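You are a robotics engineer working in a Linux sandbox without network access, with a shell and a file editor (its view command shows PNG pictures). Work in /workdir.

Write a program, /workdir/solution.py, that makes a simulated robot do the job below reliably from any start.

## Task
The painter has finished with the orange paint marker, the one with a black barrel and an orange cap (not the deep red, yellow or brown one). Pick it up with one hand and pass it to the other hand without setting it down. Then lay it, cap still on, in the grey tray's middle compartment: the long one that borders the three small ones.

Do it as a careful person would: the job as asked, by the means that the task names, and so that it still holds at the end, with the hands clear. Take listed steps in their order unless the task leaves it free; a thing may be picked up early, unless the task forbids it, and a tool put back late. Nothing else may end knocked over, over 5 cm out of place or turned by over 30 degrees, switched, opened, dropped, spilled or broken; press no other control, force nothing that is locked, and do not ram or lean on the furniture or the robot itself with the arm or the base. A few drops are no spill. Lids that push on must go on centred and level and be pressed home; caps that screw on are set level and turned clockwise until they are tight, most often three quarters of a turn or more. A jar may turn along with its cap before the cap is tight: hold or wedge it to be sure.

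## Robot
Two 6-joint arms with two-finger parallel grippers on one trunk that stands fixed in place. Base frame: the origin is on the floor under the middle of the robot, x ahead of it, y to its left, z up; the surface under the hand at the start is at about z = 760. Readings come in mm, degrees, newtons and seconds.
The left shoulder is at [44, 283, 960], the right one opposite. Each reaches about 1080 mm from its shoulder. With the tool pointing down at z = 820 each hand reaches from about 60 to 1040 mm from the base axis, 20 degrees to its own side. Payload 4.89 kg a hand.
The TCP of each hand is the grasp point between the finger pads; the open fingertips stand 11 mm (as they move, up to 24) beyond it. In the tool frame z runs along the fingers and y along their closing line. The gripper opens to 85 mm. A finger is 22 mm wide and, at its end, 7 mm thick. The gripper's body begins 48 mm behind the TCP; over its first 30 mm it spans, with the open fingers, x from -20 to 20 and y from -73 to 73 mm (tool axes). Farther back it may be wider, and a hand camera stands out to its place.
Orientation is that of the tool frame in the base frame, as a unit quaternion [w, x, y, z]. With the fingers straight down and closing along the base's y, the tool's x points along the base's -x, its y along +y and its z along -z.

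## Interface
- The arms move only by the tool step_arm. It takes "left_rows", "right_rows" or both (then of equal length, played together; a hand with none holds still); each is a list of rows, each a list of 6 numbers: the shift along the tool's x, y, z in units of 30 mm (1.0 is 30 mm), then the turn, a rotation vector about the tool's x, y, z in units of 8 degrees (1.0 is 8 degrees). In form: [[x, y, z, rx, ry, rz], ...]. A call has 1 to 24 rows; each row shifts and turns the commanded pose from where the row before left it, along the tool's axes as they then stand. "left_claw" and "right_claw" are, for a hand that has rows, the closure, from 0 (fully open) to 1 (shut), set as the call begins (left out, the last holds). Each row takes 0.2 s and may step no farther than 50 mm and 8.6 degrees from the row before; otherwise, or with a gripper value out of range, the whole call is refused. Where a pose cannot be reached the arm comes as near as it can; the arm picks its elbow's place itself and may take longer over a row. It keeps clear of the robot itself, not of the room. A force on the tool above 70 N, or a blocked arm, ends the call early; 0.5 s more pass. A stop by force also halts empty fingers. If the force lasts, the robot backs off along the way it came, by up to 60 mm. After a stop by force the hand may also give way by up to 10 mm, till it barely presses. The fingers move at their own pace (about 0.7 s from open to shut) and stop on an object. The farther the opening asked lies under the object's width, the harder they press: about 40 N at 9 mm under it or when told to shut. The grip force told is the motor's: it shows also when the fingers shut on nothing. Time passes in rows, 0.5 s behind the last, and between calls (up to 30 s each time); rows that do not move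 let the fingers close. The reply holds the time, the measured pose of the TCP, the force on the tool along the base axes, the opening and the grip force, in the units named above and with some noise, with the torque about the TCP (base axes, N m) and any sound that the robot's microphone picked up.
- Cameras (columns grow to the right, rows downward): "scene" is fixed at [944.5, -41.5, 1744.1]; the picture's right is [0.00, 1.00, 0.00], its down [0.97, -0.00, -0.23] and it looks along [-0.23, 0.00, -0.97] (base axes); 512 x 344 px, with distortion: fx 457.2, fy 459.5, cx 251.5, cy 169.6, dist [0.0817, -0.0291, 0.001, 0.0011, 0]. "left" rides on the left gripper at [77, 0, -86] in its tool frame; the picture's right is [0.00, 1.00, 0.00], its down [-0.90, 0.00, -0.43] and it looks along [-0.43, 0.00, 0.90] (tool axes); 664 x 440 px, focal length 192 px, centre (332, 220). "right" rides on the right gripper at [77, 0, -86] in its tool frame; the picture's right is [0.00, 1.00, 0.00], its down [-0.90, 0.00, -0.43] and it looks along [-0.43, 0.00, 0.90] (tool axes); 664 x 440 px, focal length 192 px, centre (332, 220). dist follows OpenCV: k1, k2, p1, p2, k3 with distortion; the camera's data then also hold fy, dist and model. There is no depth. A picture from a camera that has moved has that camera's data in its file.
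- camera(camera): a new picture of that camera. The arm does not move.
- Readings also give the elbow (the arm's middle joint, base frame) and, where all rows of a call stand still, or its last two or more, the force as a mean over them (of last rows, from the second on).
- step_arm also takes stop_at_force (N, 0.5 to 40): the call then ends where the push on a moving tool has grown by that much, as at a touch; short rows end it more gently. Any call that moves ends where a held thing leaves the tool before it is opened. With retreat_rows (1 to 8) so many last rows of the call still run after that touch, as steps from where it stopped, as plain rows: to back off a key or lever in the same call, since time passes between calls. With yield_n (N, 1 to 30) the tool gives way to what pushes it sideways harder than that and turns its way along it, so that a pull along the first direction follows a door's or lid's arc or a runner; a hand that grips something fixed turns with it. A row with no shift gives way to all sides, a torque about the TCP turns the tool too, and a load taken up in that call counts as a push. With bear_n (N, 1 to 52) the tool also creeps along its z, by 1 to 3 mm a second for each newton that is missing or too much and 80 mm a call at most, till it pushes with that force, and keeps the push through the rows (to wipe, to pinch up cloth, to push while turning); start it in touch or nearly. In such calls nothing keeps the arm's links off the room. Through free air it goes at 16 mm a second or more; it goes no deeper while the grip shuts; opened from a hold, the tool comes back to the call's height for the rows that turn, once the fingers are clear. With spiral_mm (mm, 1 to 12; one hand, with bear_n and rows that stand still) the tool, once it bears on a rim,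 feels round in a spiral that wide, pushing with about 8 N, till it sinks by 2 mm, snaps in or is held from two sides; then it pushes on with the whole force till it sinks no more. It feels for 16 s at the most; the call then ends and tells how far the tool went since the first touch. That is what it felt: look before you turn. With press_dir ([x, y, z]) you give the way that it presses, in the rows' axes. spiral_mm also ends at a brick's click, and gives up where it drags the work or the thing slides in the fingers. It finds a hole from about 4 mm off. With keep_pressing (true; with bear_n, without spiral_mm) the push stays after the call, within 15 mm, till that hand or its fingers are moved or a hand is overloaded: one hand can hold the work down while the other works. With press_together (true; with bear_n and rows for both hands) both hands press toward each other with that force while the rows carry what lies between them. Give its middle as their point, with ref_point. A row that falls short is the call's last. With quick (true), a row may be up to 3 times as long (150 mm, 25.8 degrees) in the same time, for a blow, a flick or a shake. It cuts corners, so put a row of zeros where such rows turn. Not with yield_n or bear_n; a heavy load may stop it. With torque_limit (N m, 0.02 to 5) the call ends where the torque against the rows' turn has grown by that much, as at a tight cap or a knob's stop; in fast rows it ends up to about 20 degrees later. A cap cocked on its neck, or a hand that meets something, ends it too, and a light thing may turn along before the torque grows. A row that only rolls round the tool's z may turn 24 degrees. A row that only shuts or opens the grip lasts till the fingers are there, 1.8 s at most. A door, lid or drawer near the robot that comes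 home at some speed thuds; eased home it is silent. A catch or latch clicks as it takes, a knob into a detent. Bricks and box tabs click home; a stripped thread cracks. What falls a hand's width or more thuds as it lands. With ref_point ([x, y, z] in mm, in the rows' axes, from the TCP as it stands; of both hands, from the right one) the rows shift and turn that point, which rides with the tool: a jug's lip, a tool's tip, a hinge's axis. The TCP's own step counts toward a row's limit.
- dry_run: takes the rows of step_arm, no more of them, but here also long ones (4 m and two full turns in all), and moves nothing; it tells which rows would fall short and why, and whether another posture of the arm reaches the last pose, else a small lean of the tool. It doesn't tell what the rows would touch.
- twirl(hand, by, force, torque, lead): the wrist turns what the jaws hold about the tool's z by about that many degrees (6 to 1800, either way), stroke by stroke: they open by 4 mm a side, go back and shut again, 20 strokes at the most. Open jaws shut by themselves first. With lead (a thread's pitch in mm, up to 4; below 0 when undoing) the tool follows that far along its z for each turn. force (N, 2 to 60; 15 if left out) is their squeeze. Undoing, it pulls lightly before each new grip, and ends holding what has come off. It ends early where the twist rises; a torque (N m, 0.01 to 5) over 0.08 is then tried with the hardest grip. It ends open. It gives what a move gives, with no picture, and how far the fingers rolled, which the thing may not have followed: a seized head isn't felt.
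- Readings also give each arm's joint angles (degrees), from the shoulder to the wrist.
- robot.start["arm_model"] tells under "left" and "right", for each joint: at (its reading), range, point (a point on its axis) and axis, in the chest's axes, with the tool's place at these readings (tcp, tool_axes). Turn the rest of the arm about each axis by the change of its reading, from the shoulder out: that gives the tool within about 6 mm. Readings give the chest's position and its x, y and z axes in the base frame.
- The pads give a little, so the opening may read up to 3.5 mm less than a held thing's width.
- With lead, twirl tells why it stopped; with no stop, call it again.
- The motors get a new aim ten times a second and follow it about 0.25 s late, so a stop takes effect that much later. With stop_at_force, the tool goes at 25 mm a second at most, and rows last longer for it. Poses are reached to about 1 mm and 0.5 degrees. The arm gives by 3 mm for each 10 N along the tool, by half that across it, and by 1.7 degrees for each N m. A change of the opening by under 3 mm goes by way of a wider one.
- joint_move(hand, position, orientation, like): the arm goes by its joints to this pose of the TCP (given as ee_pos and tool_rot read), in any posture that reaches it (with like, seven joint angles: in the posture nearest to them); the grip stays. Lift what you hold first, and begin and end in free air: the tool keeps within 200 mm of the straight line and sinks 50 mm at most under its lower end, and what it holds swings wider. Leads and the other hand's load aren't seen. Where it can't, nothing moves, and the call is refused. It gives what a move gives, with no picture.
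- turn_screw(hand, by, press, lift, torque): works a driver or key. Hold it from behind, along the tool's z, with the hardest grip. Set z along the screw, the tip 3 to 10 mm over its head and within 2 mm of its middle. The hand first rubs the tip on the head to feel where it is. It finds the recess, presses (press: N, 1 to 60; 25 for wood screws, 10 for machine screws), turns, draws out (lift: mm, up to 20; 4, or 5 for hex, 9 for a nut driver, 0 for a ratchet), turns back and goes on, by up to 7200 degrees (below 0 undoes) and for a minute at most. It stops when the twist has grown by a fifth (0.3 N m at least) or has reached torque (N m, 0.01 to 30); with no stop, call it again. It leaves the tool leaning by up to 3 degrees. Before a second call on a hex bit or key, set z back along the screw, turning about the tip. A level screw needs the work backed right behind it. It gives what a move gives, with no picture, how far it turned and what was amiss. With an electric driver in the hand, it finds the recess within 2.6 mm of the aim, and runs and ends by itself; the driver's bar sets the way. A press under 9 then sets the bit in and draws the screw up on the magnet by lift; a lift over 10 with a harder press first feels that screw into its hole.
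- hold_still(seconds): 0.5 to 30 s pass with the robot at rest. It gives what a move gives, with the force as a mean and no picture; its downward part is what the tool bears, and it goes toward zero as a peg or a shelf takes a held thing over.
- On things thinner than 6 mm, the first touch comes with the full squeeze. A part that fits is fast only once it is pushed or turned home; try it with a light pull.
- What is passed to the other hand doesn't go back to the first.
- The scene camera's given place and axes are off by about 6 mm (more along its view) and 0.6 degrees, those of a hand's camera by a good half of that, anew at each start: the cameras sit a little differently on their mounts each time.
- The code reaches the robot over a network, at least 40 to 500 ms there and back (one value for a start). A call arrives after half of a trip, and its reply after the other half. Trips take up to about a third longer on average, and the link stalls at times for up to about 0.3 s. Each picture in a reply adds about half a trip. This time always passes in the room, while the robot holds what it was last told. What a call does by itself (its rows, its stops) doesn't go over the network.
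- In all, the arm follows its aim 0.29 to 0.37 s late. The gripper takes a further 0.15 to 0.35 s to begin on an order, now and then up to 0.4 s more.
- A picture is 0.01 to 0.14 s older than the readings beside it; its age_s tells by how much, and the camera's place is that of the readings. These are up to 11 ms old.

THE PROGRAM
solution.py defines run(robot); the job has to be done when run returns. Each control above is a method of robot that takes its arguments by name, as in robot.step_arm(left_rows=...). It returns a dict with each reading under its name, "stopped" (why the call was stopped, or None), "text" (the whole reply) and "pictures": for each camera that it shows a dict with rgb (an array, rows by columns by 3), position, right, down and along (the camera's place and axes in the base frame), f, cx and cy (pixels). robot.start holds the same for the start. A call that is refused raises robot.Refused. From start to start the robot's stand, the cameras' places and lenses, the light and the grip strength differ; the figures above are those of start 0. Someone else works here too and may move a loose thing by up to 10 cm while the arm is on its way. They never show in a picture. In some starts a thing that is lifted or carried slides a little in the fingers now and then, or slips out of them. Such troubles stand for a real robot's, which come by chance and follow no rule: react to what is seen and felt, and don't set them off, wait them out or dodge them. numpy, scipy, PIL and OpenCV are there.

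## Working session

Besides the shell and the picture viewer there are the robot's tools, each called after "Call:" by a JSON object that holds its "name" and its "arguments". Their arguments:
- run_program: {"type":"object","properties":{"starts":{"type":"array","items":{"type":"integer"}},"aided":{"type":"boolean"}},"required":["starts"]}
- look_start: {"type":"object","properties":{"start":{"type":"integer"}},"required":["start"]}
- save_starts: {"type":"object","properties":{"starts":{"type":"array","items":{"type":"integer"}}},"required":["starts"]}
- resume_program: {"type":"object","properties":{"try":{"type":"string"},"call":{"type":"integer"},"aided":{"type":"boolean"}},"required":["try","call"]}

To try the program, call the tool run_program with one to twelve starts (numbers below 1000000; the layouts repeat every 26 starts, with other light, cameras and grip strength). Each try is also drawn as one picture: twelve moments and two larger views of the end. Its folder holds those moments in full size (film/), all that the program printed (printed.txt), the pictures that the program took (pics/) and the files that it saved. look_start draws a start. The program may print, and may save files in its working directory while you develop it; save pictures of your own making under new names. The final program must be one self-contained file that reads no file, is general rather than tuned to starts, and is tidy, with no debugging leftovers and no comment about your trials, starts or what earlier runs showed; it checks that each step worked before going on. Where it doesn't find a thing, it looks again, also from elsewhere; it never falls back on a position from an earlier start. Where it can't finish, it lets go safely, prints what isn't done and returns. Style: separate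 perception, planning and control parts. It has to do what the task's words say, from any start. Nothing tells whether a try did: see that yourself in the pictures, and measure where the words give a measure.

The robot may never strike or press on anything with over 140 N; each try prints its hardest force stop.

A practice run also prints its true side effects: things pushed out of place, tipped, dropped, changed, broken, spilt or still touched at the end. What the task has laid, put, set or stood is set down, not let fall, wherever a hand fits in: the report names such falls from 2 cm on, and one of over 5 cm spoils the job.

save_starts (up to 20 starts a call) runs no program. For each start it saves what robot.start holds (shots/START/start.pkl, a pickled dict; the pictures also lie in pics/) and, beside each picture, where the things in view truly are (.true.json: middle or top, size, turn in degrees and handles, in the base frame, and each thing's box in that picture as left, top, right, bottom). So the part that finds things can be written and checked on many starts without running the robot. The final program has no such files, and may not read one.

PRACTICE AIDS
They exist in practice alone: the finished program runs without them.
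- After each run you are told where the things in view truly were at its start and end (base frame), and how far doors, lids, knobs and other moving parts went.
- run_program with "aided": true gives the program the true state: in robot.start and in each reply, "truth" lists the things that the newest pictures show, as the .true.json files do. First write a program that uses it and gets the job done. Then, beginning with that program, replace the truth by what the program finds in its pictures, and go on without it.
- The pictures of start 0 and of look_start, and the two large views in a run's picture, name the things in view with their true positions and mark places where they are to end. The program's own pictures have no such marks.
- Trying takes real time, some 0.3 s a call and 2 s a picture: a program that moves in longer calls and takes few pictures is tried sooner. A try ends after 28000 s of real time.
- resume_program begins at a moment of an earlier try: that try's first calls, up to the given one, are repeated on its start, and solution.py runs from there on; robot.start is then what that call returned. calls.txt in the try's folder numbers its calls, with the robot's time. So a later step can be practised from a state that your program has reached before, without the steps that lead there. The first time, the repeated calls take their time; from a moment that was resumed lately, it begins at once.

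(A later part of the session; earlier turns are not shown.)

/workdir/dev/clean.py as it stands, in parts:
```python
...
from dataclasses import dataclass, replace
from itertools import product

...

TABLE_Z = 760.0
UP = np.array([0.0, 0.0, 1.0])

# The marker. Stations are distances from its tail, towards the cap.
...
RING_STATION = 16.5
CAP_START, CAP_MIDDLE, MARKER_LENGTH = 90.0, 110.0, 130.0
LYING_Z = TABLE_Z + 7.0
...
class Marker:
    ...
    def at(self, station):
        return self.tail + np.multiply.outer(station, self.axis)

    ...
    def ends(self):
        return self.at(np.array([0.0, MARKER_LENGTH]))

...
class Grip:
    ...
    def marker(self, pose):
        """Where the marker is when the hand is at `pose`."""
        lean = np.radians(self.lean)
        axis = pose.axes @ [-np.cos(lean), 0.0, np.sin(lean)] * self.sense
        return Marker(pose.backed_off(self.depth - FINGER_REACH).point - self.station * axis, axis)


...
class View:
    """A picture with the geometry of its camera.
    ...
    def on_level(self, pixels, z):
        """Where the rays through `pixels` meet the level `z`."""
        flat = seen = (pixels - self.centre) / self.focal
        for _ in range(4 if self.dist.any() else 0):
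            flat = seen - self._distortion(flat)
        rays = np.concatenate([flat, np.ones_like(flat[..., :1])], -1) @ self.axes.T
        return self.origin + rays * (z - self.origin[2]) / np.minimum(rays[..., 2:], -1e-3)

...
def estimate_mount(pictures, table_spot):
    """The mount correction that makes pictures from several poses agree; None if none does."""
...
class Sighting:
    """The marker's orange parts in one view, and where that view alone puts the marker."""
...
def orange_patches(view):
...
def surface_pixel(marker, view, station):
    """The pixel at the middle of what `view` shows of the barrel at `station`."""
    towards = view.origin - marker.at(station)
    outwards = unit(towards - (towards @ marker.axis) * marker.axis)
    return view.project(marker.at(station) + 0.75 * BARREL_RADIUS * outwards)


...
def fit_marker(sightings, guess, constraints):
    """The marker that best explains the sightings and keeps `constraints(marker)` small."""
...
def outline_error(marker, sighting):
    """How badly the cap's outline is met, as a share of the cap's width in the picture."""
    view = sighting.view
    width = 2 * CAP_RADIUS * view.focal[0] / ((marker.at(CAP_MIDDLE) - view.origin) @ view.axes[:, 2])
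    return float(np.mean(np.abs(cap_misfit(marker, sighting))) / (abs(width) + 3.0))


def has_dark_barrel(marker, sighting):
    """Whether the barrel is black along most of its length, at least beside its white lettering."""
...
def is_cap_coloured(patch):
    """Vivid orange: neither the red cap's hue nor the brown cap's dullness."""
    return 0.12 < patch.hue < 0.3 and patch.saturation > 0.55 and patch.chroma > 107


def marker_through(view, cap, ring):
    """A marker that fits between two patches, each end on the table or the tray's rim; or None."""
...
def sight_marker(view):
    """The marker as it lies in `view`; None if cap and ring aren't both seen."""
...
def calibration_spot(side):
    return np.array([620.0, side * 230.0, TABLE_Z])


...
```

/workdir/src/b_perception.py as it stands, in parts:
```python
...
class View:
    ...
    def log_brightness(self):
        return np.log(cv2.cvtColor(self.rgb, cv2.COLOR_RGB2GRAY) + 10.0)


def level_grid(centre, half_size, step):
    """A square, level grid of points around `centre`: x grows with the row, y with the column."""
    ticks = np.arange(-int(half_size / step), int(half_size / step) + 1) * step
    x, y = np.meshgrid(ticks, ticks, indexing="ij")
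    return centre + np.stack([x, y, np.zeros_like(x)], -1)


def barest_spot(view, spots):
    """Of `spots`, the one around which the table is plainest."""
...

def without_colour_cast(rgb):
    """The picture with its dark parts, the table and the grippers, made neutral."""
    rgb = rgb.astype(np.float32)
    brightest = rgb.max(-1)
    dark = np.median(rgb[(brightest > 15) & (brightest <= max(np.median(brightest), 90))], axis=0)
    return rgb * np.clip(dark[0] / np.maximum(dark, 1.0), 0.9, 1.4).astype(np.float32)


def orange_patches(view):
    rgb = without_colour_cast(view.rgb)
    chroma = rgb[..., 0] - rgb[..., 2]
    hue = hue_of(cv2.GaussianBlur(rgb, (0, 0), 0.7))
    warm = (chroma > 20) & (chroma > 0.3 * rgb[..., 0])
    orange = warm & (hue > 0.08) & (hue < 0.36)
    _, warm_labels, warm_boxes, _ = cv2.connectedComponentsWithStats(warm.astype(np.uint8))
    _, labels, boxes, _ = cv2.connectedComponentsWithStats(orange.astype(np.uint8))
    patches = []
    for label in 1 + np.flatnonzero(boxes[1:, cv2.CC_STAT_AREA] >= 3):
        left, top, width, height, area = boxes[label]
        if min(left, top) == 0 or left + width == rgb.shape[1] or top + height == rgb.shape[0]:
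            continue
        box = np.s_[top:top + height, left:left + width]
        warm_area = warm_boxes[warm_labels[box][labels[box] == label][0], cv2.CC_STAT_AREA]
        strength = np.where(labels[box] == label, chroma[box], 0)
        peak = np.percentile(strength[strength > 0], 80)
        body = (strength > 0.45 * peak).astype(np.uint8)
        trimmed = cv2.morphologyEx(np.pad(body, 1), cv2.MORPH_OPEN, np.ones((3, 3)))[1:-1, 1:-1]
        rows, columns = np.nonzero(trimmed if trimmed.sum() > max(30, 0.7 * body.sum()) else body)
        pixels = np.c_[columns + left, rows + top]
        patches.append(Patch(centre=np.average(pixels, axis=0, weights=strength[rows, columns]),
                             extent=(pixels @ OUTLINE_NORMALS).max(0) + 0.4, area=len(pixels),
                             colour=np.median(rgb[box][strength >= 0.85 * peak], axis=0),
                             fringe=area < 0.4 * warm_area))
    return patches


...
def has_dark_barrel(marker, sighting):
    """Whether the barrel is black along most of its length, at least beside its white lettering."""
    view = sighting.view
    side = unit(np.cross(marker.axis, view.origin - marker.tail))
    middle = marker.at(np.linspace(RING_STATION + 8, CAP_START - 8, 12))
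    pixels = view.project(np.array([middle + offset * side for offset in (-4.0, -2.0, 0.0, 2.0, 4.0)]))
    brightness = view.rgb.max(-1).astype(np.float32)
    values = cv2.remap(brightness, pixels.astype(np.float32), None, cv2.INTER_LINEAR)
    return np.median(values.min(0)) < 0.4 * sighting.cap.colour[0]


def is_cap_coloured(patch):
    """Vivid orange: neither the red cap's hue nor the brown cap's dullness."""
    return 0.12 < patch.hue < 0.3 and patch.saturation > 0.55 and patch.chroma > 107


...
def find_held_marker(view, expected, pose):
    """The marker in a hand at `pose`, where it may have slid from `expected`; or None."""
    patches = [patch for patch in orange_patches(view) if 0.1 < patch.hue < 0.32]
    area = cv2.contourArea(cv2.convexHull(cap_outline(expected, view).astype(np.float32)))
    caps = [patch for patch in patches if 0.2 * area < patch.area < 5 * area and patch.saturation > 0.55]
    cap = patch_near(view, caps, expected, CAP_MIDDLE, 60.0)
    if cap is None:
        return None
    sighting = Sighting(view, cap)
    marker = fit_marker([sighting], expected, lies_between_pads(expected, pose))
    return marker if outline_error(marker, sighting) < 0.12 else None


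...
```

```bash
cd /workdir && cat > dev/why.py <<'E'
import sys,json,glob,os,numpy as np,cv2
sys.path.insert(0,'dev')
from clean import *
np.set_printoptions(suppress=True,precision=2,linewidth=200)
def load(f):
    d=json.load(open(f[:-4]+'.json')); d['rgb']=cv2.imread(f)[...,::-1].copy(); return d
def mount_of(run,hand):
    fs=sorted(glob.glob(f'{run}/pics/*_{hand}.png'))[1:4]
    m=estimate_mount([load(f) for f in fs],calibration_spot(1 if hand=='left' else -1))
    return np.zeros(6) if m is None else m
def why(view):
    patches=orange_patches(view)
    for p in patches:
        if p.area>=8: print('   patch',p.centre,p.area,p.colour,'hue %.2f sat %.2f chroma %d'%(p.hue,p.saturation,p.chroma),'fringe' if p.fringe else '', 'CAP' if is_cap_coloured(p) else '')
    caps=[p for p in patches if p.area>=25 and is_cap_coloured(p)]
    for cap,ring in product(caps,patches):
        g=marker_through(view,cap,ring)
        if g is None: continue
        s=Sighting(view,cap,ring); m=fit_marker([s],g,lies_on_table)
        print('   pair',cap.centre,ring.centre,ring.area,ring.fringe,'err %.3f'%outline_error(m,s),'miss %.2f'%np.linalg.norm(ring.centre-surface_pixel(m,view,RING_STATION)),'lift %.1f'%(m.at(65.)[2]-LYING_Z),has_dark_barrel(m,s))
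if __name__=='__main__':
    run=sys.argv[1]; M={h:mount_of(run,h) for h in('left','right')}; print(M)
    for n in sys.argv[2:]:
        f=glob.glob(f'{run}/pics/{n}_*.png')[0]; cam=f.split('_')[-1][:-4]
        v=View(load(f),cam!='scene',M.get(cam,np.zeros(6)))
        s=sight_marker(v); print(f,s and s.marker.ends.ravel()); why(v)
E
python3 dev/why.py runs/021_start130871 073 076 078 081 084 086
python3 - <<'E'
import cv2,numpy as np
ims=[]
for n in ['073','076','081','084']:
    im=cv2.imread(f'/workdir/runs/021_start130871/pics/{n}_right.png')[20:280,220:444]
    ims.append(cv2.resize(im,None,fx=2,fy=2,interpolation=cv2.INTER_CUBIC))
cv2.imwrite('/workdir/dev/a.png',np.hstack(ims))
E
```

```text
{'left': array([ 1.46, -0.18, -6.41, -0.14, -0.17, -0.09]), 'right': array([ 2.1 , -1.42,  0.06,  0.35,  0.31, -0.27])}
runs/021_start130871/pics/073_right.png None
   patch [343.44 174.54] 294 [220.    72.76  43.2 ] hue 0.17 sat 0.80 chroma 176  CAP
   patch [ 54.74 179.27] 9 [69.   46.05 33.75] hue 0.35 sat 0.51 chroma 35 fringe 
   patch [480.2  221.59] 12 [68.   40.53 35.1 ] hue 0.16 sat 0.48 chroma 32  
   patch [521.47 238.05] 71 [94.  52.5 41.4] hue 0.21 sat 0.56 chroma 52  
runs/021_start130871/pics/076_right.png None
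   patch [ 27.29 124.92] 34 [52.5  34.59 25.2 ] hue 0.34 sat 0.52 chroma 27 fringe 
   patch [348.22 146.87] 553 [241.    82.26  51.3 ] hue 0.16 sat 0.79 chroma 189  CAP
   patch [ 52.46 156.  ] 10 [54.5  35.52 27.  ] hue 0.31 sat 0.50 chroma 27 fringe 
   patch [343.81 220.8 ] 11 [179.    98.15  87.3 ] hue 0.12 sat 0.51 chroma 91 fringe 
   patch [509.73 221.74] 17 [59.   30.85 27.45] hue 0.11 sat 0.53 chroma 31  
   patch [560.18 246.28] 139 [121.   67.3  54. ] hue 0.20 sat 0.55 chroma 67  
   pair [348.22 146.87] [343.81 220.8 ] 11 True err 0.035 miss 0.44 lift -0.5 True
runs/021_start130871/pics/078_scene.png [1003.52 -125.66  766.64  873.55 -128.71  766.57]
   patch [407.47 225.97] 37 [223.5  83.   39.6] hue 0.24 sat 0.82 chroma 183 fringe CAP
   patch [229.9  234.39] 77 [225.   88.   58.5] hue 0.18 sat 0.74 chroma 166  CAP
   patch [403.43 237.61] 24 [225.  162.5 150.3] hue 0.16 sat 0.33 chroma 74 fringe 
   patch [363.79 290.61] 99 [110.   59.   42.3] hue 0.25 sat 0.62 chroma 67  
   patch [ 46.58 306.47] 77 [182.  92.  81.] hue 0.11 sat 0.55 chroma 101 fringe 
   patch [ 53.17 329.58] 69 [227.5  115.5   64.35] hue 0.31 sat 0.72 chroma 163 fringe 
   pair [407.47 225.97] [447.   204.01] 3 False err 0.399 miss 3.46 lift 0.7 False
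   pair [407.47 225.97] [448.   215.98] 7 False err 0.374 miss 0.74 lift -0.1 False
   pair [407.47 225.97] [367.52 245.  ] 4 True err 0.387 miss 4.41 lift 0.7 False
   pair [229.9  234.39] [231.45 272.06] 6 False err 0.075 miss 0.24 lift -0.4 True
runs/021_start130871/pics/081_right.png None
   patch [312.03 155.52] 607 [221.    74.42  45.  ] hue 0.17 sat 0.80 chroma 176  CAP
   patch [313.68 233.94] 11 [161.    87.44  78.3 ] hue 0.11 sat 0.51 chroma 82 fringe 
   patch [488.87 240.  ] 20 [56.   29.77 26.1 ] hue 0.12 sat 0.53 chroma 29  
   patch [500.89 245.29] 8 [89.5  61.86 57.15] hue 0.15 sat 0.36 chroma 32  
   patch [542.97 266.33] 156 [106.5   59.53  48.6 ] hue 0.19 sat 0.54 chroma 57  
   pair [312.03 155.52] [313.68 233.94] 11 True err 0.040 miss 0.58 lift -0.1 True
runs/021_start130871/pics/084_right.png None
   patch [ 68.11 155.11] 9 [46.   30.64 24.3 ] hue 0.29 sat 0.47 chroma 21 fringe 
   patch [344.98 175.34] 307 [232.    77.07  47.7 ] hue 0.16 sat 0.79 chroma 184  CAP
   patch [522.99 240.59] 75 [99.   56.64 47.7 ] hue 0.17 sat 0.52 chroma 51  
runs/021_start130871/pics/086_right.png [1005.15 -144.22  768.02  875.17 -142.42  767.04]
   patch [ 18.98 118.3 ] 23 [45.   28.89 21.6 ] hue 0.31 sat 0.52 chroma 23 fringe 
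   patch [347.88 146.81] 580 [229.    77.34  46.8 ] hue 0.17 sat 0.80 chroma 182  CAP
   patch [ 40.22 144.17] 16 [46.5  28.89 21.6 ] hue 0.29 sat 0.54 chroma 24 fringe 
   patch [637.86 205.76] 13 [133.    74.55  66.6 ] hue 0.12 sat 0.50 chroma 66 fringe 
   patch [342.41 221.45] 17 [178.    98.31  85.5 ] hue 0.14 sat 0.52 chroma 92  
   patch [510.1  224.67] 14 [54.   31.68 27.9 ] hue 0.14 sat 0.48 chroma 26  
   patch [559.89 249.52] 137 [115.    63.36  52.2 ] hue 0.18 sat 0.55 chroma 62  
   pair [347.88 146.81] [342.41 221.45] 17 False err 0.030 miss 0.48 lift 0.5 True
```

View /workdir/dev/a.png

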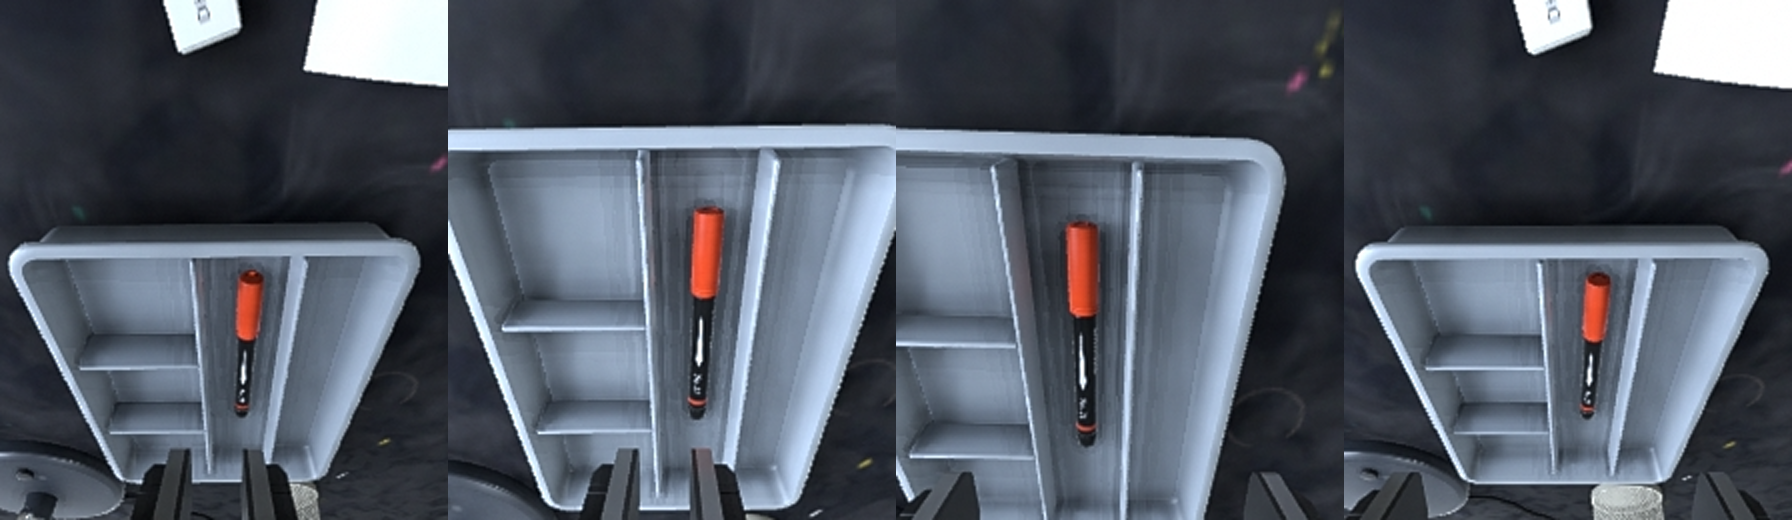

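Call:
{"name": "save_starts", "arguments": {"starts": [130871,40001,40002,40003,40004,40005,40006,40007,40008,40009,40010,40011,40012,40013,40014,40015,40016,40017,40018,40019]}}

```text
shots/130871: start.pkl, pics/000_scene.true.json, pics/000_right.true.json, pics/000_left.true.json
shots/40001: start.pkl, pics/000_scene.true.json, pics/000_right.true.json, pics/000_left.true.json
shots/40002: start.pkl, pics/000_scene.true.json, pics/000_right.true.json, pics/000_left.true.json
shots/40003: start.pkl, pics/000_scene.true.json, pics/000_right.true.json, pics/000_left.true.json
shots/40004: start.pkl, pics/000_scene.true.json, pics/000_right.true.json, pics/000_left.true.json
shots/40005: start.pkl, pics/000_scene.true.json, pics/000_right.true.json, pics/000_left.true.json
shots/40006: start.pkl, pics/000_scene.true.json, pics/000_right.true.json, pics/000_left.true.json
shots/40007: start.pkl, pics/000_scene.true.json, pics/000_right.true.json, pics/000_left.true.json
shots/40008: start.pkl, pics/000_scene.true.json, pics/000_right.true.json, pics/000_left.true.json
shots/40009: start.pkl, pics/000_scene.true.json, pics/000_right.true.json, pics/000_left.true.json
shots/40010: start.pkl, pics/000_scene.true.json, pics/000_right.true.json, pics/000_left.true.json
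shots/40011: start.pkl, pics/000_scene.true.json, pics/000_right.true.json, pics/000_left.true.json
shots/40012: start.pkl, pics/000_scene.true.json, pics/000_right.true.json, pics/000_left.true.json
shots/40013: start.pkl, pics/000_scene.true.json, pics/000_right.true.json, pics/000_left.true.json
shots/40014: start.pkl, pics/000_scene.true.json, pics/000_right.true.json, pics/000_left.true.json
shots/40015: start.pkl, pics/000_scene.true.json, pics/000_right.true.json, pics/000_left.true.json
shots/40016: start.pkl, pics/000_scene.true.json, pics/000_right.true.json, pics/000_left.true.json
shots/40017: start.pkl, pics/000_scene.true.json, pics/000_right.true.json, pics/000_left.true.json
shots/40018: start.pkl, pics/000_scene.true.json, pics/000_right.true.json, pics/000_left.true.json
shots/40019: start.pkl, pics/000_scene.true.json, pics/000_right.true.json, pics/000_left.true.json
```

```bash
cd /workdir && ls shots | wc -l; ls shots/0 shots/0/pics; ls runs | sed 's/_start.*//' | uniq -c | tr '\n' ' '; nproc; cat dev/t_start.py
```

```text
60
shots/0:
pics
start.pkl

shots/0/pics:
000_left.json
000_left.png
000_left.true.json
000_right.json
000_right.png
000_right.true.json
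000_scene.json
000_scene.png
000_scene.true.json
      1 003       1 004       1 005       1 006       1 007       2 008       1 009      10 010       3 011       1 012      12 013      12 014      12 015       8 016       7 017       6 018      12 019      12 020      12 021 2
import sys,time,pickle,json,numpy as np
exec(open('src/a_head.py').read()+open('src/b_perception.py').read())
np.set_printoptions(suppress=True,linewidth=200,precision=1)
for s in range(40):
    d=pickle.load(open(f'shots/{s}/start.pkl','rb'))
    t=[x for x in json.load(open(f'shots/{s}/pics/000_scene.true.json'))['things'] if x['name']=='tray'][0]['top']
    off=np.array([t[0]-960,t[1]+94,0]); o=[];t0=time.time()
    for c in ('scene','left','right'):
        v=View(d['pictures'][c],c!='scene')
        if sys.argv[1]=='m':
            f=sight_marker(v); f=f and (f.marker,f)
            o.append('%-38s'%('-' if f is None else '%s %.0f e%.2f'%(f[0].at(61.5)-off-[898,156,767],heading_of(f[0].axis)-57,outline_error(*f))))
        else:
            tr,sc=find_tray(v,np.array([750,0,0]),420)
            o.append('%-38s'%('%.2f %s %.1f'%(sc,(tr.compartment-t)[:2],tr.heading)))
    print(s,*o,round(time.time()-t0,1))
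```

```bash
cd /workdir && cat > dev/cast.py <<'E'
import sys,glob,os,numpy as np,cv2
np.set_printoptions(suppress=True,precision=2,linewidth=200)
rows=[];seen=set()
for d in sorted(glob.glob('shots/*')+glob.glob('runs/*_start*')):
    s=d.split('/')[-1].split('start')[-1]
    if s in seen: continue
    seen.add(s)
    for c in('scene','left','right'):
        f=f'{d}/pics/000_{c}.png'
        if not os.path.exists(f): continue
        rgb=cv2.imread(f)[...,::-1].astype(np.float32); b=rgb.max(-1)
        m=(b>15)&(b<=max(np.median(b),90)); dark=rgb[m].mean(0); dm=np.median(rgb[m],0)
        rows.append((s,c,dark[0]/dark[1],dark[0]/dark[2],dark.mean(),dm[0]/dm[1],dm[0]/dm[2]))
print(len(seen))
for c in('scene','left','right'):
    A=np.array([r[2:] for r in rows if r[1]==c]); print(c); print(np.percentile(A,[0,2,10,50,90,98,100],axis=0).T)
    print([ (r[0],np.round(r[2:],2)) for r in rows if r[1]==c and r[0]=='130871'])
    print('corr',np.corrcoef(A[:,0],A[:,1])[0,1])
E
python3 dev/cast.py
```

```text
107
scene
[[ 0.95  0.97  1.    1.04  1.09  1.12  1.31]
 [ 0.79  0.86  0.9   0.98  1.06  1.13  1.39]
 [34.09 38.62 41.8  45.19 48.62 52.76 56.68]
 [ 0.95  0.96  0.99  1.05  1.09  1.14  1.31]
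 [ 0.79  0.86  0.88  0.98  1.05  1.11  1.4 ]]
[('130871', array([ 0.99,  0.86, 45.56,  0.98,  0.84], dtype=float32))]
corr 0.9310795016426912
left
[[ 0.93  0.95  1.    1.04  1.1   1.12  1.14]
 [ 0.81  0.85  0.91  1.    1.1   1.14  1.15]
 [30.67 36.77 39.39 43.05 48.42 50.29 51.41]
 [ 0.92  0.96  1.    1.05  1.1   1.12  1.14]
 [ 0.79  0.83  0.9   1.    1.09  1.15  1.17]]
[('130871', array([ 1.01,  0.9 , 40.84,  1.  ,  0.88], dtype=float32))]
corr 0.9416761868330494
right
[[ 0.94  0.95  1.01  1.05  1.1   1.11  1.17]
 [ 0.84  0.87  0.92  1.01  1.1   1.13  1.21]
 [35.75 36.2  38.42 43.1  49.53 53.85 57.66]
 [ 0.92  0.95  1.    1.05  1.09  1.11  1.14]
 [ 0.79  0.83  0.89  0.98  1.06  1.1   1.17]]
[('130871', array([ 0.94,  0.84, 53.68,  0.92,  0.79], dtype=float32))]
corr 0.9173791837156166
```

```bash
cd /workdir && cat > dev/mkset.py <<'E'
# collects the hand-camera pictures of whole runs, with mount and role
import sys,glob,pickle,re
sys.path.insert(0,'dev')
from why import *
from multiprocessing import Pool
def one(run):
    M={h:mount_of(run,h) for h in('left','right')}
    L=sorted(glob.glob(f'{run}/pics/*_left.png')); R=sorted(glob.glob(f'{run}/pics/*_right.png')); S=sorted(glob.glob(f'{run}/pics/*_scene.png'))
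    if '130871' in run: R=R[:11]
    items=[('hover1',L[-3]),('hover2',L[-2]),('between',L[-1]),('tray0',R[4]),('take1',R[-6]),('take2',R[-5]),('held1',R[-4]),('held2',R[-3]),('end1',R[-2]),('end2',R[-1]),('scene',S[2])]
    return [dict(run=run,role=r,f=f,mount=M.get(f.split('_')[-1][:-4],np.zeros(6))) for r,f in items],len(R)
if __name__=='__main__':
    runs=sorted(sum([glob.glob(f'runs/{n}_start*') for n in('019','020','021')],[]))
    out=Pool(2).map(one,runs); print([n for _,n in out])
    pickle.dump(sum([a for a,_ in out],[]),open('dev/set.pkl','wb'))
E
time python3 dev/mkset.py
cat > dev/stress.py <<'E'
import sys,glob,pickle,json,numpy as np,cv2,importlib,zlib
sys.path.insert(0,'dev'); cv2.setNumThreads(1)
import clean as C
from multiprocessing import Pool
def load(f):
    d=json.load(open(f[:-4]+'.json')); d['rgb']=cv2.imread(f)[...,::-1].copy(); return d
def own_cast(run,cam):
    rgb=cv2.imread(f'{run}/pics/000_{cam}.png')[...,::-1].astype(np.float32); b=rgb.max(-1)
    return rgb[(b>15)&(b<=max(np.median(b),90))].mean(0)
def augment(it,k):
    pic=load(it['f'])
    if k==0: return pic,None
    r=np.random.default_rng(zlib.crc32(it['f'].encode())+k)
    own=own_cast(it['run'],it['f'].split('_')[-1][:-4])
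    rb=np.exp(r.uniform(-0.28,0.26)); rg=1.05*rb**0.55*np.exp(r.normal(0,0.02)); lum=43*np.exp(r.uniform(-0.3,0.3))
    want=np.array([1,1/rg,1/rb]); want*=lum/want.mean()
    x=pic['rgb'].astype(np.float32); blur=r.choice([0,0,0.5,0.8]); noise=r.uniform(0,3)
    if blur: x=cv2.GaussianBlur(x,(0,0),blur)
    x=x*(want/own)+r.normal(0,noise,x.shape)
    pic['rgb']=np.clip(x+.5,0,255).astype(np.uint8)
    return pic,(round(rb,2),round(rg,2),round(lum),float(blur),round(noise,1))
def view(it,k):
    pic,par=augment(it,k); return C.View(pic,it['role']!='scene',it['mount']),par
def one(it):
    out=[]
    for k in range(K+1):
        v,par=view(it,k); s=C.sight_marker(v)
        out.append((k,par,None if s is None else s.marker.ends))
    return it,out
K=8
if __name__=='__main__':
    S=[i for i in pickle.load(open('dev/set.pkl','rb')) if i['role'] in sys.argv[1].split(',')]
    R=Pool(2).map(one,S); bad=[]
    for role in sys.argv[1].split(','):
        n=miss=wrong=nat=0; ds=[]
        for it,out in R:
            if it['role']!=role: continue
            ref=np.median([o[2] for o in out if o[2] is not None] or [np.zeros((2,3))],axis=0)
            for k,par,e in out:
                n+=1
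                if e is None: miss+=1; nat+=k==0; bad.append((it['f'],role,k,par,'miss'))
                else:
                    d=np.linalg.norm((e-ref)[:,:2],axis=1).max(); ds.append(d)
                    if d>(12 if role=='scene' else 4): wrong+=1; bad.append((it['f'],role,k,par,round(d,1)))
        print(role,'n',n,'miss',miss,'(unaltered',nat,') wrong',wrong,'d99 %.1f'%np.percentile(ds,99))
    pickle.dump(bad,open('dev/bad.pkl','wb'))
    for b in bad[:int(sys.argv[2]) if len(sys.argv)>2 else 0]: print(b[0][9:],*[str(x).replace('np.float64','') for x in b[1:]])
E
time python3 dev/stress.py hover1,hover2,end1,end2,scene 0
```

```text
[11, 11, 11, 11, 11, 11, 11, 11, 11, 11, 11, 11, 11, 11, 11, 11, 11, 11, 11, 11, 11, 11, 11, 11, 11, 11, 11, 11, 11, 11, 11, 11, 11, 11, 11, 11]
hover1 n 324 miss 22 (unaltered 0 ) wrong 3 d99 2.6
hover2 n 324 miss 18 (unaltered 0 ) wrong 13 d99 26.0
end1 n 324 miss 60 (unaltered 1 ) wrong 2 d99 3.4
end2 n 324 miss 43 (unaltered 1 ) wrong 0 d99 1.3
scene n 324 miss 34 (unaltered 1 ) wrong 1 d99 1.1
real	0m12.468s
user	0m20.036s
sys	0m2.096s

real	1m25.052s
user	2m42.452s
sys	0m5.221s
```

```bash
cd /workdir && cp dev/clean.py dev/clean_v21.py && cp -r src dev/src_v21 && sed -i 's/np.maximum(dark, 1.0), 0.9, 1.4)/np.maximum(dark, 1.0), 0.7, 1.45)/' src/b_perception.py && cat src/a_head.py src/b_perception.py src/c_planning.py src/d_control.py src/e_job.py > dev/clean.py && time python3 dev/stress.py hover1,hover2,end1,end2,scene 70
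```

```text
hover1 n 324 miss 5 (unaltered 0 ) wrong 2 d99 0.7
hover2 n 324 miss 10 (unaltered 0 ) wrong 0 d99 0.6
end1 n 324 miss 0 (unaltered 0 ) wrong 2 d99 3.4
end2 n 324 miss 0 (unaltered 0 ) wrong 0 d99 0.9
scene n 324 miss 10 (unaltered 1 ) wrong 1 d99 0.9
start202/pics/027_left.png hover1 6 ((0.83), (0.96), 32, 0.0, 1.6) miss
start211/pics/027_left.png hover1 2 ((1.24), (1.23), 54, 0.0, 1.8) miss
start305/pics/026_left.png hover1 4 ((1.14), (1.14), 54, 0.0, 0.4) 137.7
start307/pics/031_left.png hover1 4 ((0.82), (0.95), 57, 0.0, 2.9) 138.1
start1733/pics/026_left.png hover1 4 ((1.27), (1.16), 49, 0.5, 0.7) miss
start248356/pics/027_left.png hover1 8 ((0.96), (1.0), 32, 0.5, 0.7) miss
start507793/pics/027_left.png hover1 3 ((1.05), (1.09), 55, 0.5, 0.4) miss
start203/pics/030_left.png hover2 2 ((1.06), (1.06), 57, 0.0, 0.8) miss
start204/pics/030_left.png hover2 4 ((1.23), (1.23), 55, 0.5, 2.6) miss
start307/pics/034_left.png hover2 8 ((1.07), (1.07), 56, 0.0, 0.2) miss
start309/pics/030_left.png hover2 1 ((1.19), (1.18), 53, 0.8, 2.1) miss
start130871/pics/030_left.png hover2 5 ((0.98), (1.04), 50, 0.0, 1.7) miss
start1733/pics/028_left.png hover2 7 ((1.19), (1.15), 52, 0.8, 1.2) miss
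start248356/pics/030_left.png hover2 1 ((0.76), (0.9), 35, 0.8, 0.7) miss
start745037/pics/030_left.png hover2 1 ((1.18), (1.18), 56, 0.0, 1.7) miss
start999271/pics/030_left.png hover2 5 ((1.03), (1.11), 54, 0.5, 0.1) miss
start999271/pics/030_left.png hover2 7 ((1.29), (1.18), 50, 0.0, 0.4) miss
start201/pics/074_right.png end1 5 ((1.24), (1.14), 53, 0.8, 0.0) 4.0
start312/pics/073_right.png end1 2 ((1.19), (1.18), 58, 0.0, 1.4) 5.4
start303/pics/020_scene.png scene 0 None miss
start303/pics/020_scene.png scene 1 ((0.87), (0.93), 56, 0.0, 0.2) miss
start303/pics/020_scene.png scene 2 ((1.01), (1.06), 33, 0.8, 1.4) miss
start303/pics/020_scene.png scene 3 ((0.92), (1.02), 33, 0.0, 2.1) miss
start303/pics/020_scene.png scene 4 ((1.18), (1.13), 38, 0.5, 1.3) miss
start303/pics/020_scene.png scene 5 ((1.14), (1.16), 36, 0.8, 0.7) miss
start303/pics/020_scene.png scene 6 ((0.96), (1.05), 34, 0.5, 2.8) miss
start303/pics/020_scene.png scene 7 ((0.77), (0.88), 40, 0.0, 2.4) miss
start303/pics/020_scene.png scene 8 ((1.21), (1.18), 45, 0.0, 1.8) miss
start309/pics/020_scene.png scene 2 ((1.12), (1.09), 55, 0.8, 1.4) 135.7
start8420/pics/019_scene.png scene 7 ((0.87), (0.97), 33, 0.8, 0.3) miss
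real	1m28.808s
user	2m49.825s
sys	0m4.835s
```

```bash
cd /workdir && cat > dev/why2.py <<'E'
import sys,pickle
sys.path.insert(0,'dev')
from stress import *
from clean import *
np.set_printoptions(suppress=True,precision=1,linewidth=200)
S={i['f']:i for i in pickle.load(open('dev/set.pkl','rb'))}
ims=[]
for f,role,k,par,res in pickle.load(open('dev/bad.pkl','rb')):
    if role not in sys.argv[1].split(',') or (role=='scene' and '303' in f): continue
    it=S[f]; v0,_=view(it,0); v,_=view(it,k); s0=sight_marker(v0)
    if s0 is None: continue
    P=orange_patches(v); print(f[14:],role,k,res)
    def d(p): return '%s a%d %s h%.2f s%.2f c%d %s'%(p.centre,p.area,p.colour,p.hue,p.saturation,p.chroma,'F' if p.fringe else '')
    for name,ref in(('cap',s0.cap),('ring',s0.ring)):
        near=[p for p in P if np.linalg.norm(p.centre-ref.centre)<(25 if name=='cap' else 6)]
        print('    ',name,'was a%d h%.2f:'%(ref.area,ref.hue),' | '.join(d(p) for p in near if p.area>(10 if name=='cap' else 0)))
    s=sight_marker(v)
    if s: print('     took',d(s.cap))
E
python3 dev/why2.py hover1,hover2,scene
```

```text
202/pics/027_left.png hover1 6 miss
     cap was a326 h0.23: [330.8 276.8] a325 [155.   75.3  51.7] h0.23 s0.67 c103 
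     ring was a56 h0.22: [331.6 212.2] a56 [121.   67.1  54.2] h0.19 s0.55 c66 
211/pics/027_left.png hover1 2 miss
     cap was a335 h0.23: [335.1 265.7] a300 [255.  131.   76.5] h0.31 s0.70 c178  | [351.5 252.4] a16 [129.5  64.3  55.3] h0.12 s0.57 c74 F
     ring was a45 h0.18: [335.  196.3] a49 [255.  139.  105.9] h0.22 s0.58 c149 
305/pics/026_left.png hover1 4 137.7
     cap was a287 h0.22: [343.9 272.4] a196 [255.  131.7  84.3] h0.28 s0.67 c170 
     ring was a32 h0.24: [345.7 206.2] a43 [255.  162.4 121. ] h0.31 s0.53 c133 
     took [286.6 318. ] a159 [187.  101.1  65.9] h0.29 s0.65 c121 
307/pics/031_left.png hover1 4 138.1
     cap was a324 h0.22: [338.1 268.9] a295 [255.  132.   78.7] h0.30 s0.69 c176 
     ring was a43 h0.21: [340.2 201.3] a49 [255.  140.5 103.1] h0.25 s0.60 c151 
     took [281.2 316.3] a179 [170.   90.8  62.1] h0.27 s0.63 c107 
1733/pics/026_left.png hover1 4 miss
     cap was a318 h0.21: [339.9 271. ] a312 [255.  136.5  85.2] h0.30 s0.67 c169  | [356.7 257.8] a15 [122.   73.5  66.7] h0.12 s0.45 c55 F
     ring was a41 h0.19: [341.2 203.3] a45 [255.  133.6 100.7] h0.21 s0.61 c154 
248356/pics/027_left.png hover1 8 miss
     cap was a327 h0.23: [328.8 272.6] a327 [155.   78.   55.6] h0.23 s0.64 c99 
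     ring was a46 h0.24: [327.4 207.4] a46 [121.5  71.5  57.5] h0.22 s0.53 c63 
507793/pics/027_left.png hover1 3 miss
     cap was a321 h0.23: [335.9 268.8] a276 [255.  140.1  90.4] h0.30 s0.65 c164 
     ring was a47 h0.24: [335.  198.8] a49 [250.  144.5 111.3] h0.24 s0.55 c138 
203/pics/030_left.png hover2 2 miss
     cap was a423 h0.21: [330.4 307.3] a451 [255.  134.   79.6] h0.31 s0.69 c175 
     ring was a59 h0.23: [328.8 229.4] a66 [255.  143.9 106.8] h0.25 s0.58 c148 
204/pics/030_left.png hover2 4 miss
     cap was a382 h0.22: [332.  305.9] a311 [255.  130.7  74.4] h0.31 s0.71 c180 
     ring was a51 h0.23: [331.1 229.4] a68 [255.  157.4 119.6] h0.28 s0.53 c135 
307/pics/034_left.png hover2 8 miss
     cap was a370 h0.21: [329. 306.] a408 [255.  128.7  73.7] h0.30 s0.71 c181  | [349.2 292.8] a12 [133.   83.5  75.3] h0.14 s0.43 c57 F
     ring was a57 h0.17: [328.3 232.9] a59 [255.  133.1 102.1] h0.20 s0.60 c152 
309/pics/030_left.png hover2 1 miss
     cap was a377 h0.22: [347.7 280. ] a16 [71.  41.4 36.4] h0.15 s0.49 c34 F | [335.7 298.7] a389 [255.  132.6  79.6] h0.30 s0.69 c175  | [355.8 285.5] a11 [153.   86.4  78.5] h0.11 s0.49 c74 F
     ring was a51 h0.22: [336.1 224.5] a62 [245.5 129.6  95.5] h0.23 s0.61 c149 
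130871/pics/030_left.png hover2 5 miss
     cap was a355 h0.22: [331.2 302.1] a380 [255.  133.1  79.6] h0.31 s0.69 c175 
     ring was a48 h0.26: [330.9 228.2] a49 [255.  144.4 105.7] h0.26 s0.59 c149 
1733/pics/028_left.png hover2 7 miss
     cap was a395 h0.20: [333.6 305. ] a396 [255.  133.2  79.9] h0.30 s0.69 c175 
     ring was a57 h0.19: [333.8 227.7] a63 [255.  125.1  94.9] h0.19 s0.63 c160 
248356/pics/030_left.png hover2 1 miss
     cap was a432 h0.22: [335.6 306.7] a434 [151.   72.2  50.1] h0.22 s0.67 c100 
     ring was a60 h0.22: [336.6 230.5] a62 [120.   65.   53.2] h0.18 s0.56 c66 
745037/pics/030_left.png hover2 1 miss
     cap was a395 h0.21: [327.2 303.1] a403 [255.  140.2  86.8] h0.32 s0.66 c168 
     ring was a60 h0.19: [325.4 227.5] a61 [255.  136.7 103.6] h0.22 s0.59 c151 
999271/pics/030_left.png hover2 5 miss
     cap was a382 h0.23: [337.6 281.2] a12 [74.  35.3 30.5] h0.11 s0.59 c43 F | [327.3 301. ] a416 [255.  135.5  81.7] h0.31 s0.68 c173 
     ring was a55 h0.24: [325.4 225.1] a57 [255.  154.2 118.2] h0.26 s0.54 c136 
999271/pics/030_left.png hover2 7 miss
     cap was a382 h0.23: [337.6 281.4] a13 [83.  33.  27.4] h0.10 s0.67 c55 F | [327.5 301.5] a395 [255.  136.7  82.2] h0.32 s0.68 c172 
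     ring was a55 h0.24: [325.4 225.1] a57 [255.  157.9 119.5] h0.28 s0.53 c135 
309/pics/020_scene.png scene 2 135.7
     cap was a165 h0.20: [387.3 253.1] a195 [255.  120.4  68.9] h0.28 s0.73 c186 
     ring was a26 h0.22: [344.  235.8] a30 [163.  102.   80.3] h0.26 s0.51 c82 
     took [420.1 311.1] a161 [174.   93.3  64. ] h0.27 s0.63 c109 
8420/pics/019_scene.png scene 7 miss
     cap was a84 h0.20: [212.  271.7] a87 [141.5  57.2  37.3] h0.19 s0.74 c104 
     ring was a15 h0.23: [231.1 244. ] a7 [61.  41.2 36.4] h0.19 s0.40 c24 
```

```bash
cd /workdir && cat > dev/nat.py <<'E'
import sys,pickle
sys.path.insert(0,'dev')
from stress import *
from clean import *
np.set_printoptions(suppress=True,precision=2,linewidth=200)
S=pickle.load(open('dev/set.pkl','rb'))
def level(rgb):
    rgb=rgb.astype(np.float32); b=rgb.max(-1)
    return np.median(rgb[(b>15)&(b<=max(np.median(b),90))],axis=0)[0]
def one(it):
    v,_=view(it,0); s=sight_marker(v)
    if s is None: return None
    o=dict(role=it['role'],run=it['run'],lev=level(v.rgb),cap=s.cap)
    if it['role'] in('hover1','hover2','scene'):
        P=[p for p in orange_patches(v) if p.area>25 and not p.fringe]
        for p in P:
            d=v.on_level(p.centre,LYING_Z)-s.marker.at(CAP_MIDDLE)
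            o.setdefault('others',[]).append((d[:2],p))
    return o
if __name__=='__main__':
    R=[r for r in Pool(2).map(one,[i for i in S if i['role'] in('hover1','hover2','end1','end2','scene')]) if r]
    pickle.dump(R,open('dev/nat.pkl','wb'))
    q=lambda a:np.percentile(a,[0,10,50,90,100])
    for role in('hover1','hover2','end1','end2','scene'):
        A=[r for r in R if r['role']==role]
        print(role,'lev',q([r['lev'] for r in A]),'R',q([r['cap'].colour[0] for r in A]),'chroma',q([r['cap'].chroma for r in A]))
        print('     hue',q([r['cap'].hue for r in A]),'sat',q([r['cap'].saturation for r in A]),'chroma/lev',q([r['cap'].chroma/r['lev'] for r in A]))
    import collections
    for role in('hover1','hover2','scene'):
        G=collections.defaultdict(list)
        for r in R:
            if r['role']==role:
                for d,p in r.get('others',[]):
                    if 20<np.linalg.norm(d)<330: G[tuple((np.round(d/40)*40).astype(int))].append((p.chroma,p.chroma/r['lev'],p.hue,p.saturation,p.area))
        for k,v in G.items():
            if len(v)>3: v=np.array(v); print(role,np.array(k),len(v),'min',v.min(0),'max',v.max(0))
E
python3 dev/nat.py
```

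```text
hover1 lev [35.  42.5 48.  52.5 58. ] R [191. 225. 245. 253. 254.] chroma [149.33 161.01 181.99 188.88 192.51]
     hue [0.2  0.2  0.21 0.23 0.26] sat [0.65 0.7  0.74 0.78 0.79] chroma/lev [2.83 3.32 3.82 4.27 4.41]
hover2 lev [34.  40.5 47.5 51.  59. ] R [183. 219. 244. 254. 254.] chroma [148.17 171.84 185.03 194.26 198.42]
     hue [0.19 0.2  0.21 0.22 0.23] sat [0.68 0.74 0.77 0.8  0.82] chroma/lev [2.92 3.59 3.89 4.37 4.63]
end1 lev [33. 34. 38. 43. 46.] R [192.   206.5  220.   244.75 253.  ] chroma [161.13 171.   180.99 200.64 205.98]
     hue [0.18 0.19 0.2  0.21 0.22] sat [0.79 0.81 0.83 0.84 0.85] chroma/lev [4.38 4.58 4.86 5.03 5.3 ]
end2 lev [34. 37. 42. 48. 50.] R [179.  201.  225.  250.5 253. ] chroma [151.38 167.53 185.19 201.09 206.17]
     hue [0.18 0.18 0.19 0.2  0.21] sat [0.78 0.8  0.82 0.83 0.85] chroma/lev [4.1  4.19 4.44 4.61 4.91]
scene lev [28.  36.4 41.  47.  52. ] R [169.  213.4 232.  250.6 253.5] chroma [137.   164.86 177.06 190.16 194.46]
     hue [0.19 0.2  0.2  0.21 0.24] sat [0.71 0.74 0.76 0.78 0.81] chroma/lev [3.58 3.78 4.33 4.6  5.07]
hover1 [-40 -80] 44 min [72.36  1.35  0.15  0.5  26.  ] max [127.36   2.91   0.25   0.64  57.  ]
hover1 [120  40] 36 min [ 57.33   1.48   0.24   0.6  142.  ] max [ 91.62   1.75   0.28   0.65 196.  ]
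hover2 [-40 -80] 72 min [89.99  2.07  0.16  0.55 26.  ] max [151.49   3.32   0.26   0.76  71.  ]
hover2 [-40 160] 8 min [143.98   3.31   0.12   0.74  41.  ] max [193.12   4.23   0.25   0.83  85.  ]
scene [120  40] 15 min [51.    1.35  0.25  0.57 63.  ] max [ 94.     2.11   0.29   0.67 174.  ]
```

```bash
cd /workdir && python3 - <<'E'
import sys,pickle,numpy as np
sys.path.insert(0,'dev')
from clean import *
R=pickle.load(open('dev/nat.pkl','rb'))
for g in (0,0.3,0.5,0.7,1):
    o=[r['cap'].chroma*(45/r['lev'])**g for r in R]
    b=[p.chroma*(45/r['lev'])**g for r in R for d,p in r.get('others',[]) if np.linalg.norm(d-[120,40])<40]
    print(g,'orange min %.0f p5 %.0f  brown max %.0f p95 %.0f  ratio %.2f'%(min(o),np.percentile(o,5),max(b),np.percentile(b,95),min(o)/max(b)))
E
```

```text
0 orange min 137 p5 161  brown max 94 p95 91  ratio 1.46
0.3 orange min 149 p5 162  brown max 90 p95 85  ratio 1.65
0.5 orange min 143 p5 167  brown max 87 p95 83  ratio 1.64
0.7 orange min 136 p5 162  brown max 90 p95 82  ratio 1.51
1 orange min 127 p5 159  brown max 95 p95 82  ratio 1.34
```

```bash
cd /workdir && python3 - <<'E'
p='src/b_perception.py'; s=open(p).read()
def rep(a,b):
    global s
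    assert s.count(a)==1,(a,s.count(a)); s=s.replace(a,b)
i=s.index('def without_colour_cast'); j=s.index('def orange_patches')
s=s[:i]+s[j:]
rep('''        return np.log(cv2.cvtColor(self.rgb, cv2.COLOR_RGB2GRAY) + 10.0)
''','''        return np.log(cv2.cvtColor(self.rgb, cv2.COLOR_RGB2GRAY) + 10.0)

    @cached_property
    def balanced(self):
        """The picture, with colour cast and exposure evened out by its dark parts: table and grippers."""
        brightest = self.rgb.max(-1)
        dark = np.median(self.rgb[(brightest > 15) & (brightest <= max(np.median(brightest), 90))], axis=0)
        white_balance = np.clip(dark[0] / np.maximum(dark, 1.0), 0.7, 1.45)
        exposure = np.clip(np.sqrt(TABLE_BRIGHTNESS / max(dark[0], 1.0)), 0.8, 1.25)
        return (self.rgb * white_balance * exposure).astype(np.float32)
''')
rep('rgb = without_colour_cast(view.rgb)','rgb = view.balanced')
rep('''    brightness = view.rgb.max(-1).astype(np.float32)
    values = cv2.remap(brightness, pixels''','''    values = cv2.remap(view.balanced.max(-1), pixels''')
rep('(hue > 0.08) & (hue < 0.36)','(hue > 0.08) & (hue < 0.4)')
rep('''    return 0.12 < patch.hue < 0.3 and patch.saturation > 0.55 and patch.chroma > 107''','''    return has_cap_hue(patch) and patch.chroma > 112''')
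rep('''def is_cap_coloured(patch):
    """Vivid orange: neither the red cap's hue nor the brown cap's dullness."""
''','''def has_cap_hue(patch):
    return 0.12 < patch.hue < 0.35 and patch.saturation > 0.55


def is_cap_coloured(patch):
    """Vivid orange: neither the red cap's hue nor the brown cap's dullness."""
''')
rep('''    patches = [patch for patch in orange_patches(view) if 0.1 < patch.hue < 0.32]
''','')
rep('''    caps = [patch for patch in patches if 0.2 * area < patch.area < 5 * area and patch.saturation > 0.55]''','''    caps = [patch for patch in orange_patches(view) if has_cap_hue(patch) and 0.2 < patch.area / area < 5]''')
open(p,'w').write(s)
p='src/a_head.py'; s=open(p).read()
rep('from itertools import product','from functools import cached_property\nfrom itertools import product')
rep('TABLE_Z = 760.0\n','TABLE_Z = 760.0\nTABLE_BRIGHTNESS = 45.0\n')
open(p,'w').write(s)
E
cat src/a_head.py src/b_perception.py src/c_planning.py src/d_control.py src/e_job.py > dev/clean.py && time python3 dev/stress.py hover1,hover2,end1,end2,scene 70 | grep -v start303/pics/020
```

```text
hover1 n 324 miss 1 (unaltered 0 ) wrong 0 d99 0.7
hover2 n 324 miss 1 (unaltered 0 ) wrong 0 d99 0.6
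end1 n 324 miss 0 (unaltered 0 ) wrong 2 d99 3.4
end2 n 324 miss 0 (unaltered 0 ) wrong 0 d99 0.9
scene n 324 miss 9 (unaltered 1 ) wrong 0 d99 1.0
start248356/pics/027_left.png hover1 8 ((0.96), (1.0), 32, 0.5, 0.7) miss
start248356/pics/030_left.png hover2 1 ((0.76), (0.9), 35, 0.8, 0.7) miss
start201/pics/074_right.png end1 5 ((1.24), (1.14), 53, 0.8, 0.0) 4.0
start312/pics/073_right.png end1 2 ((1.19), (1.18), 58, 0.0, 1.4) 5.4
real	1m32.064s
user	2m55.589s
sys	0m4.444s
```

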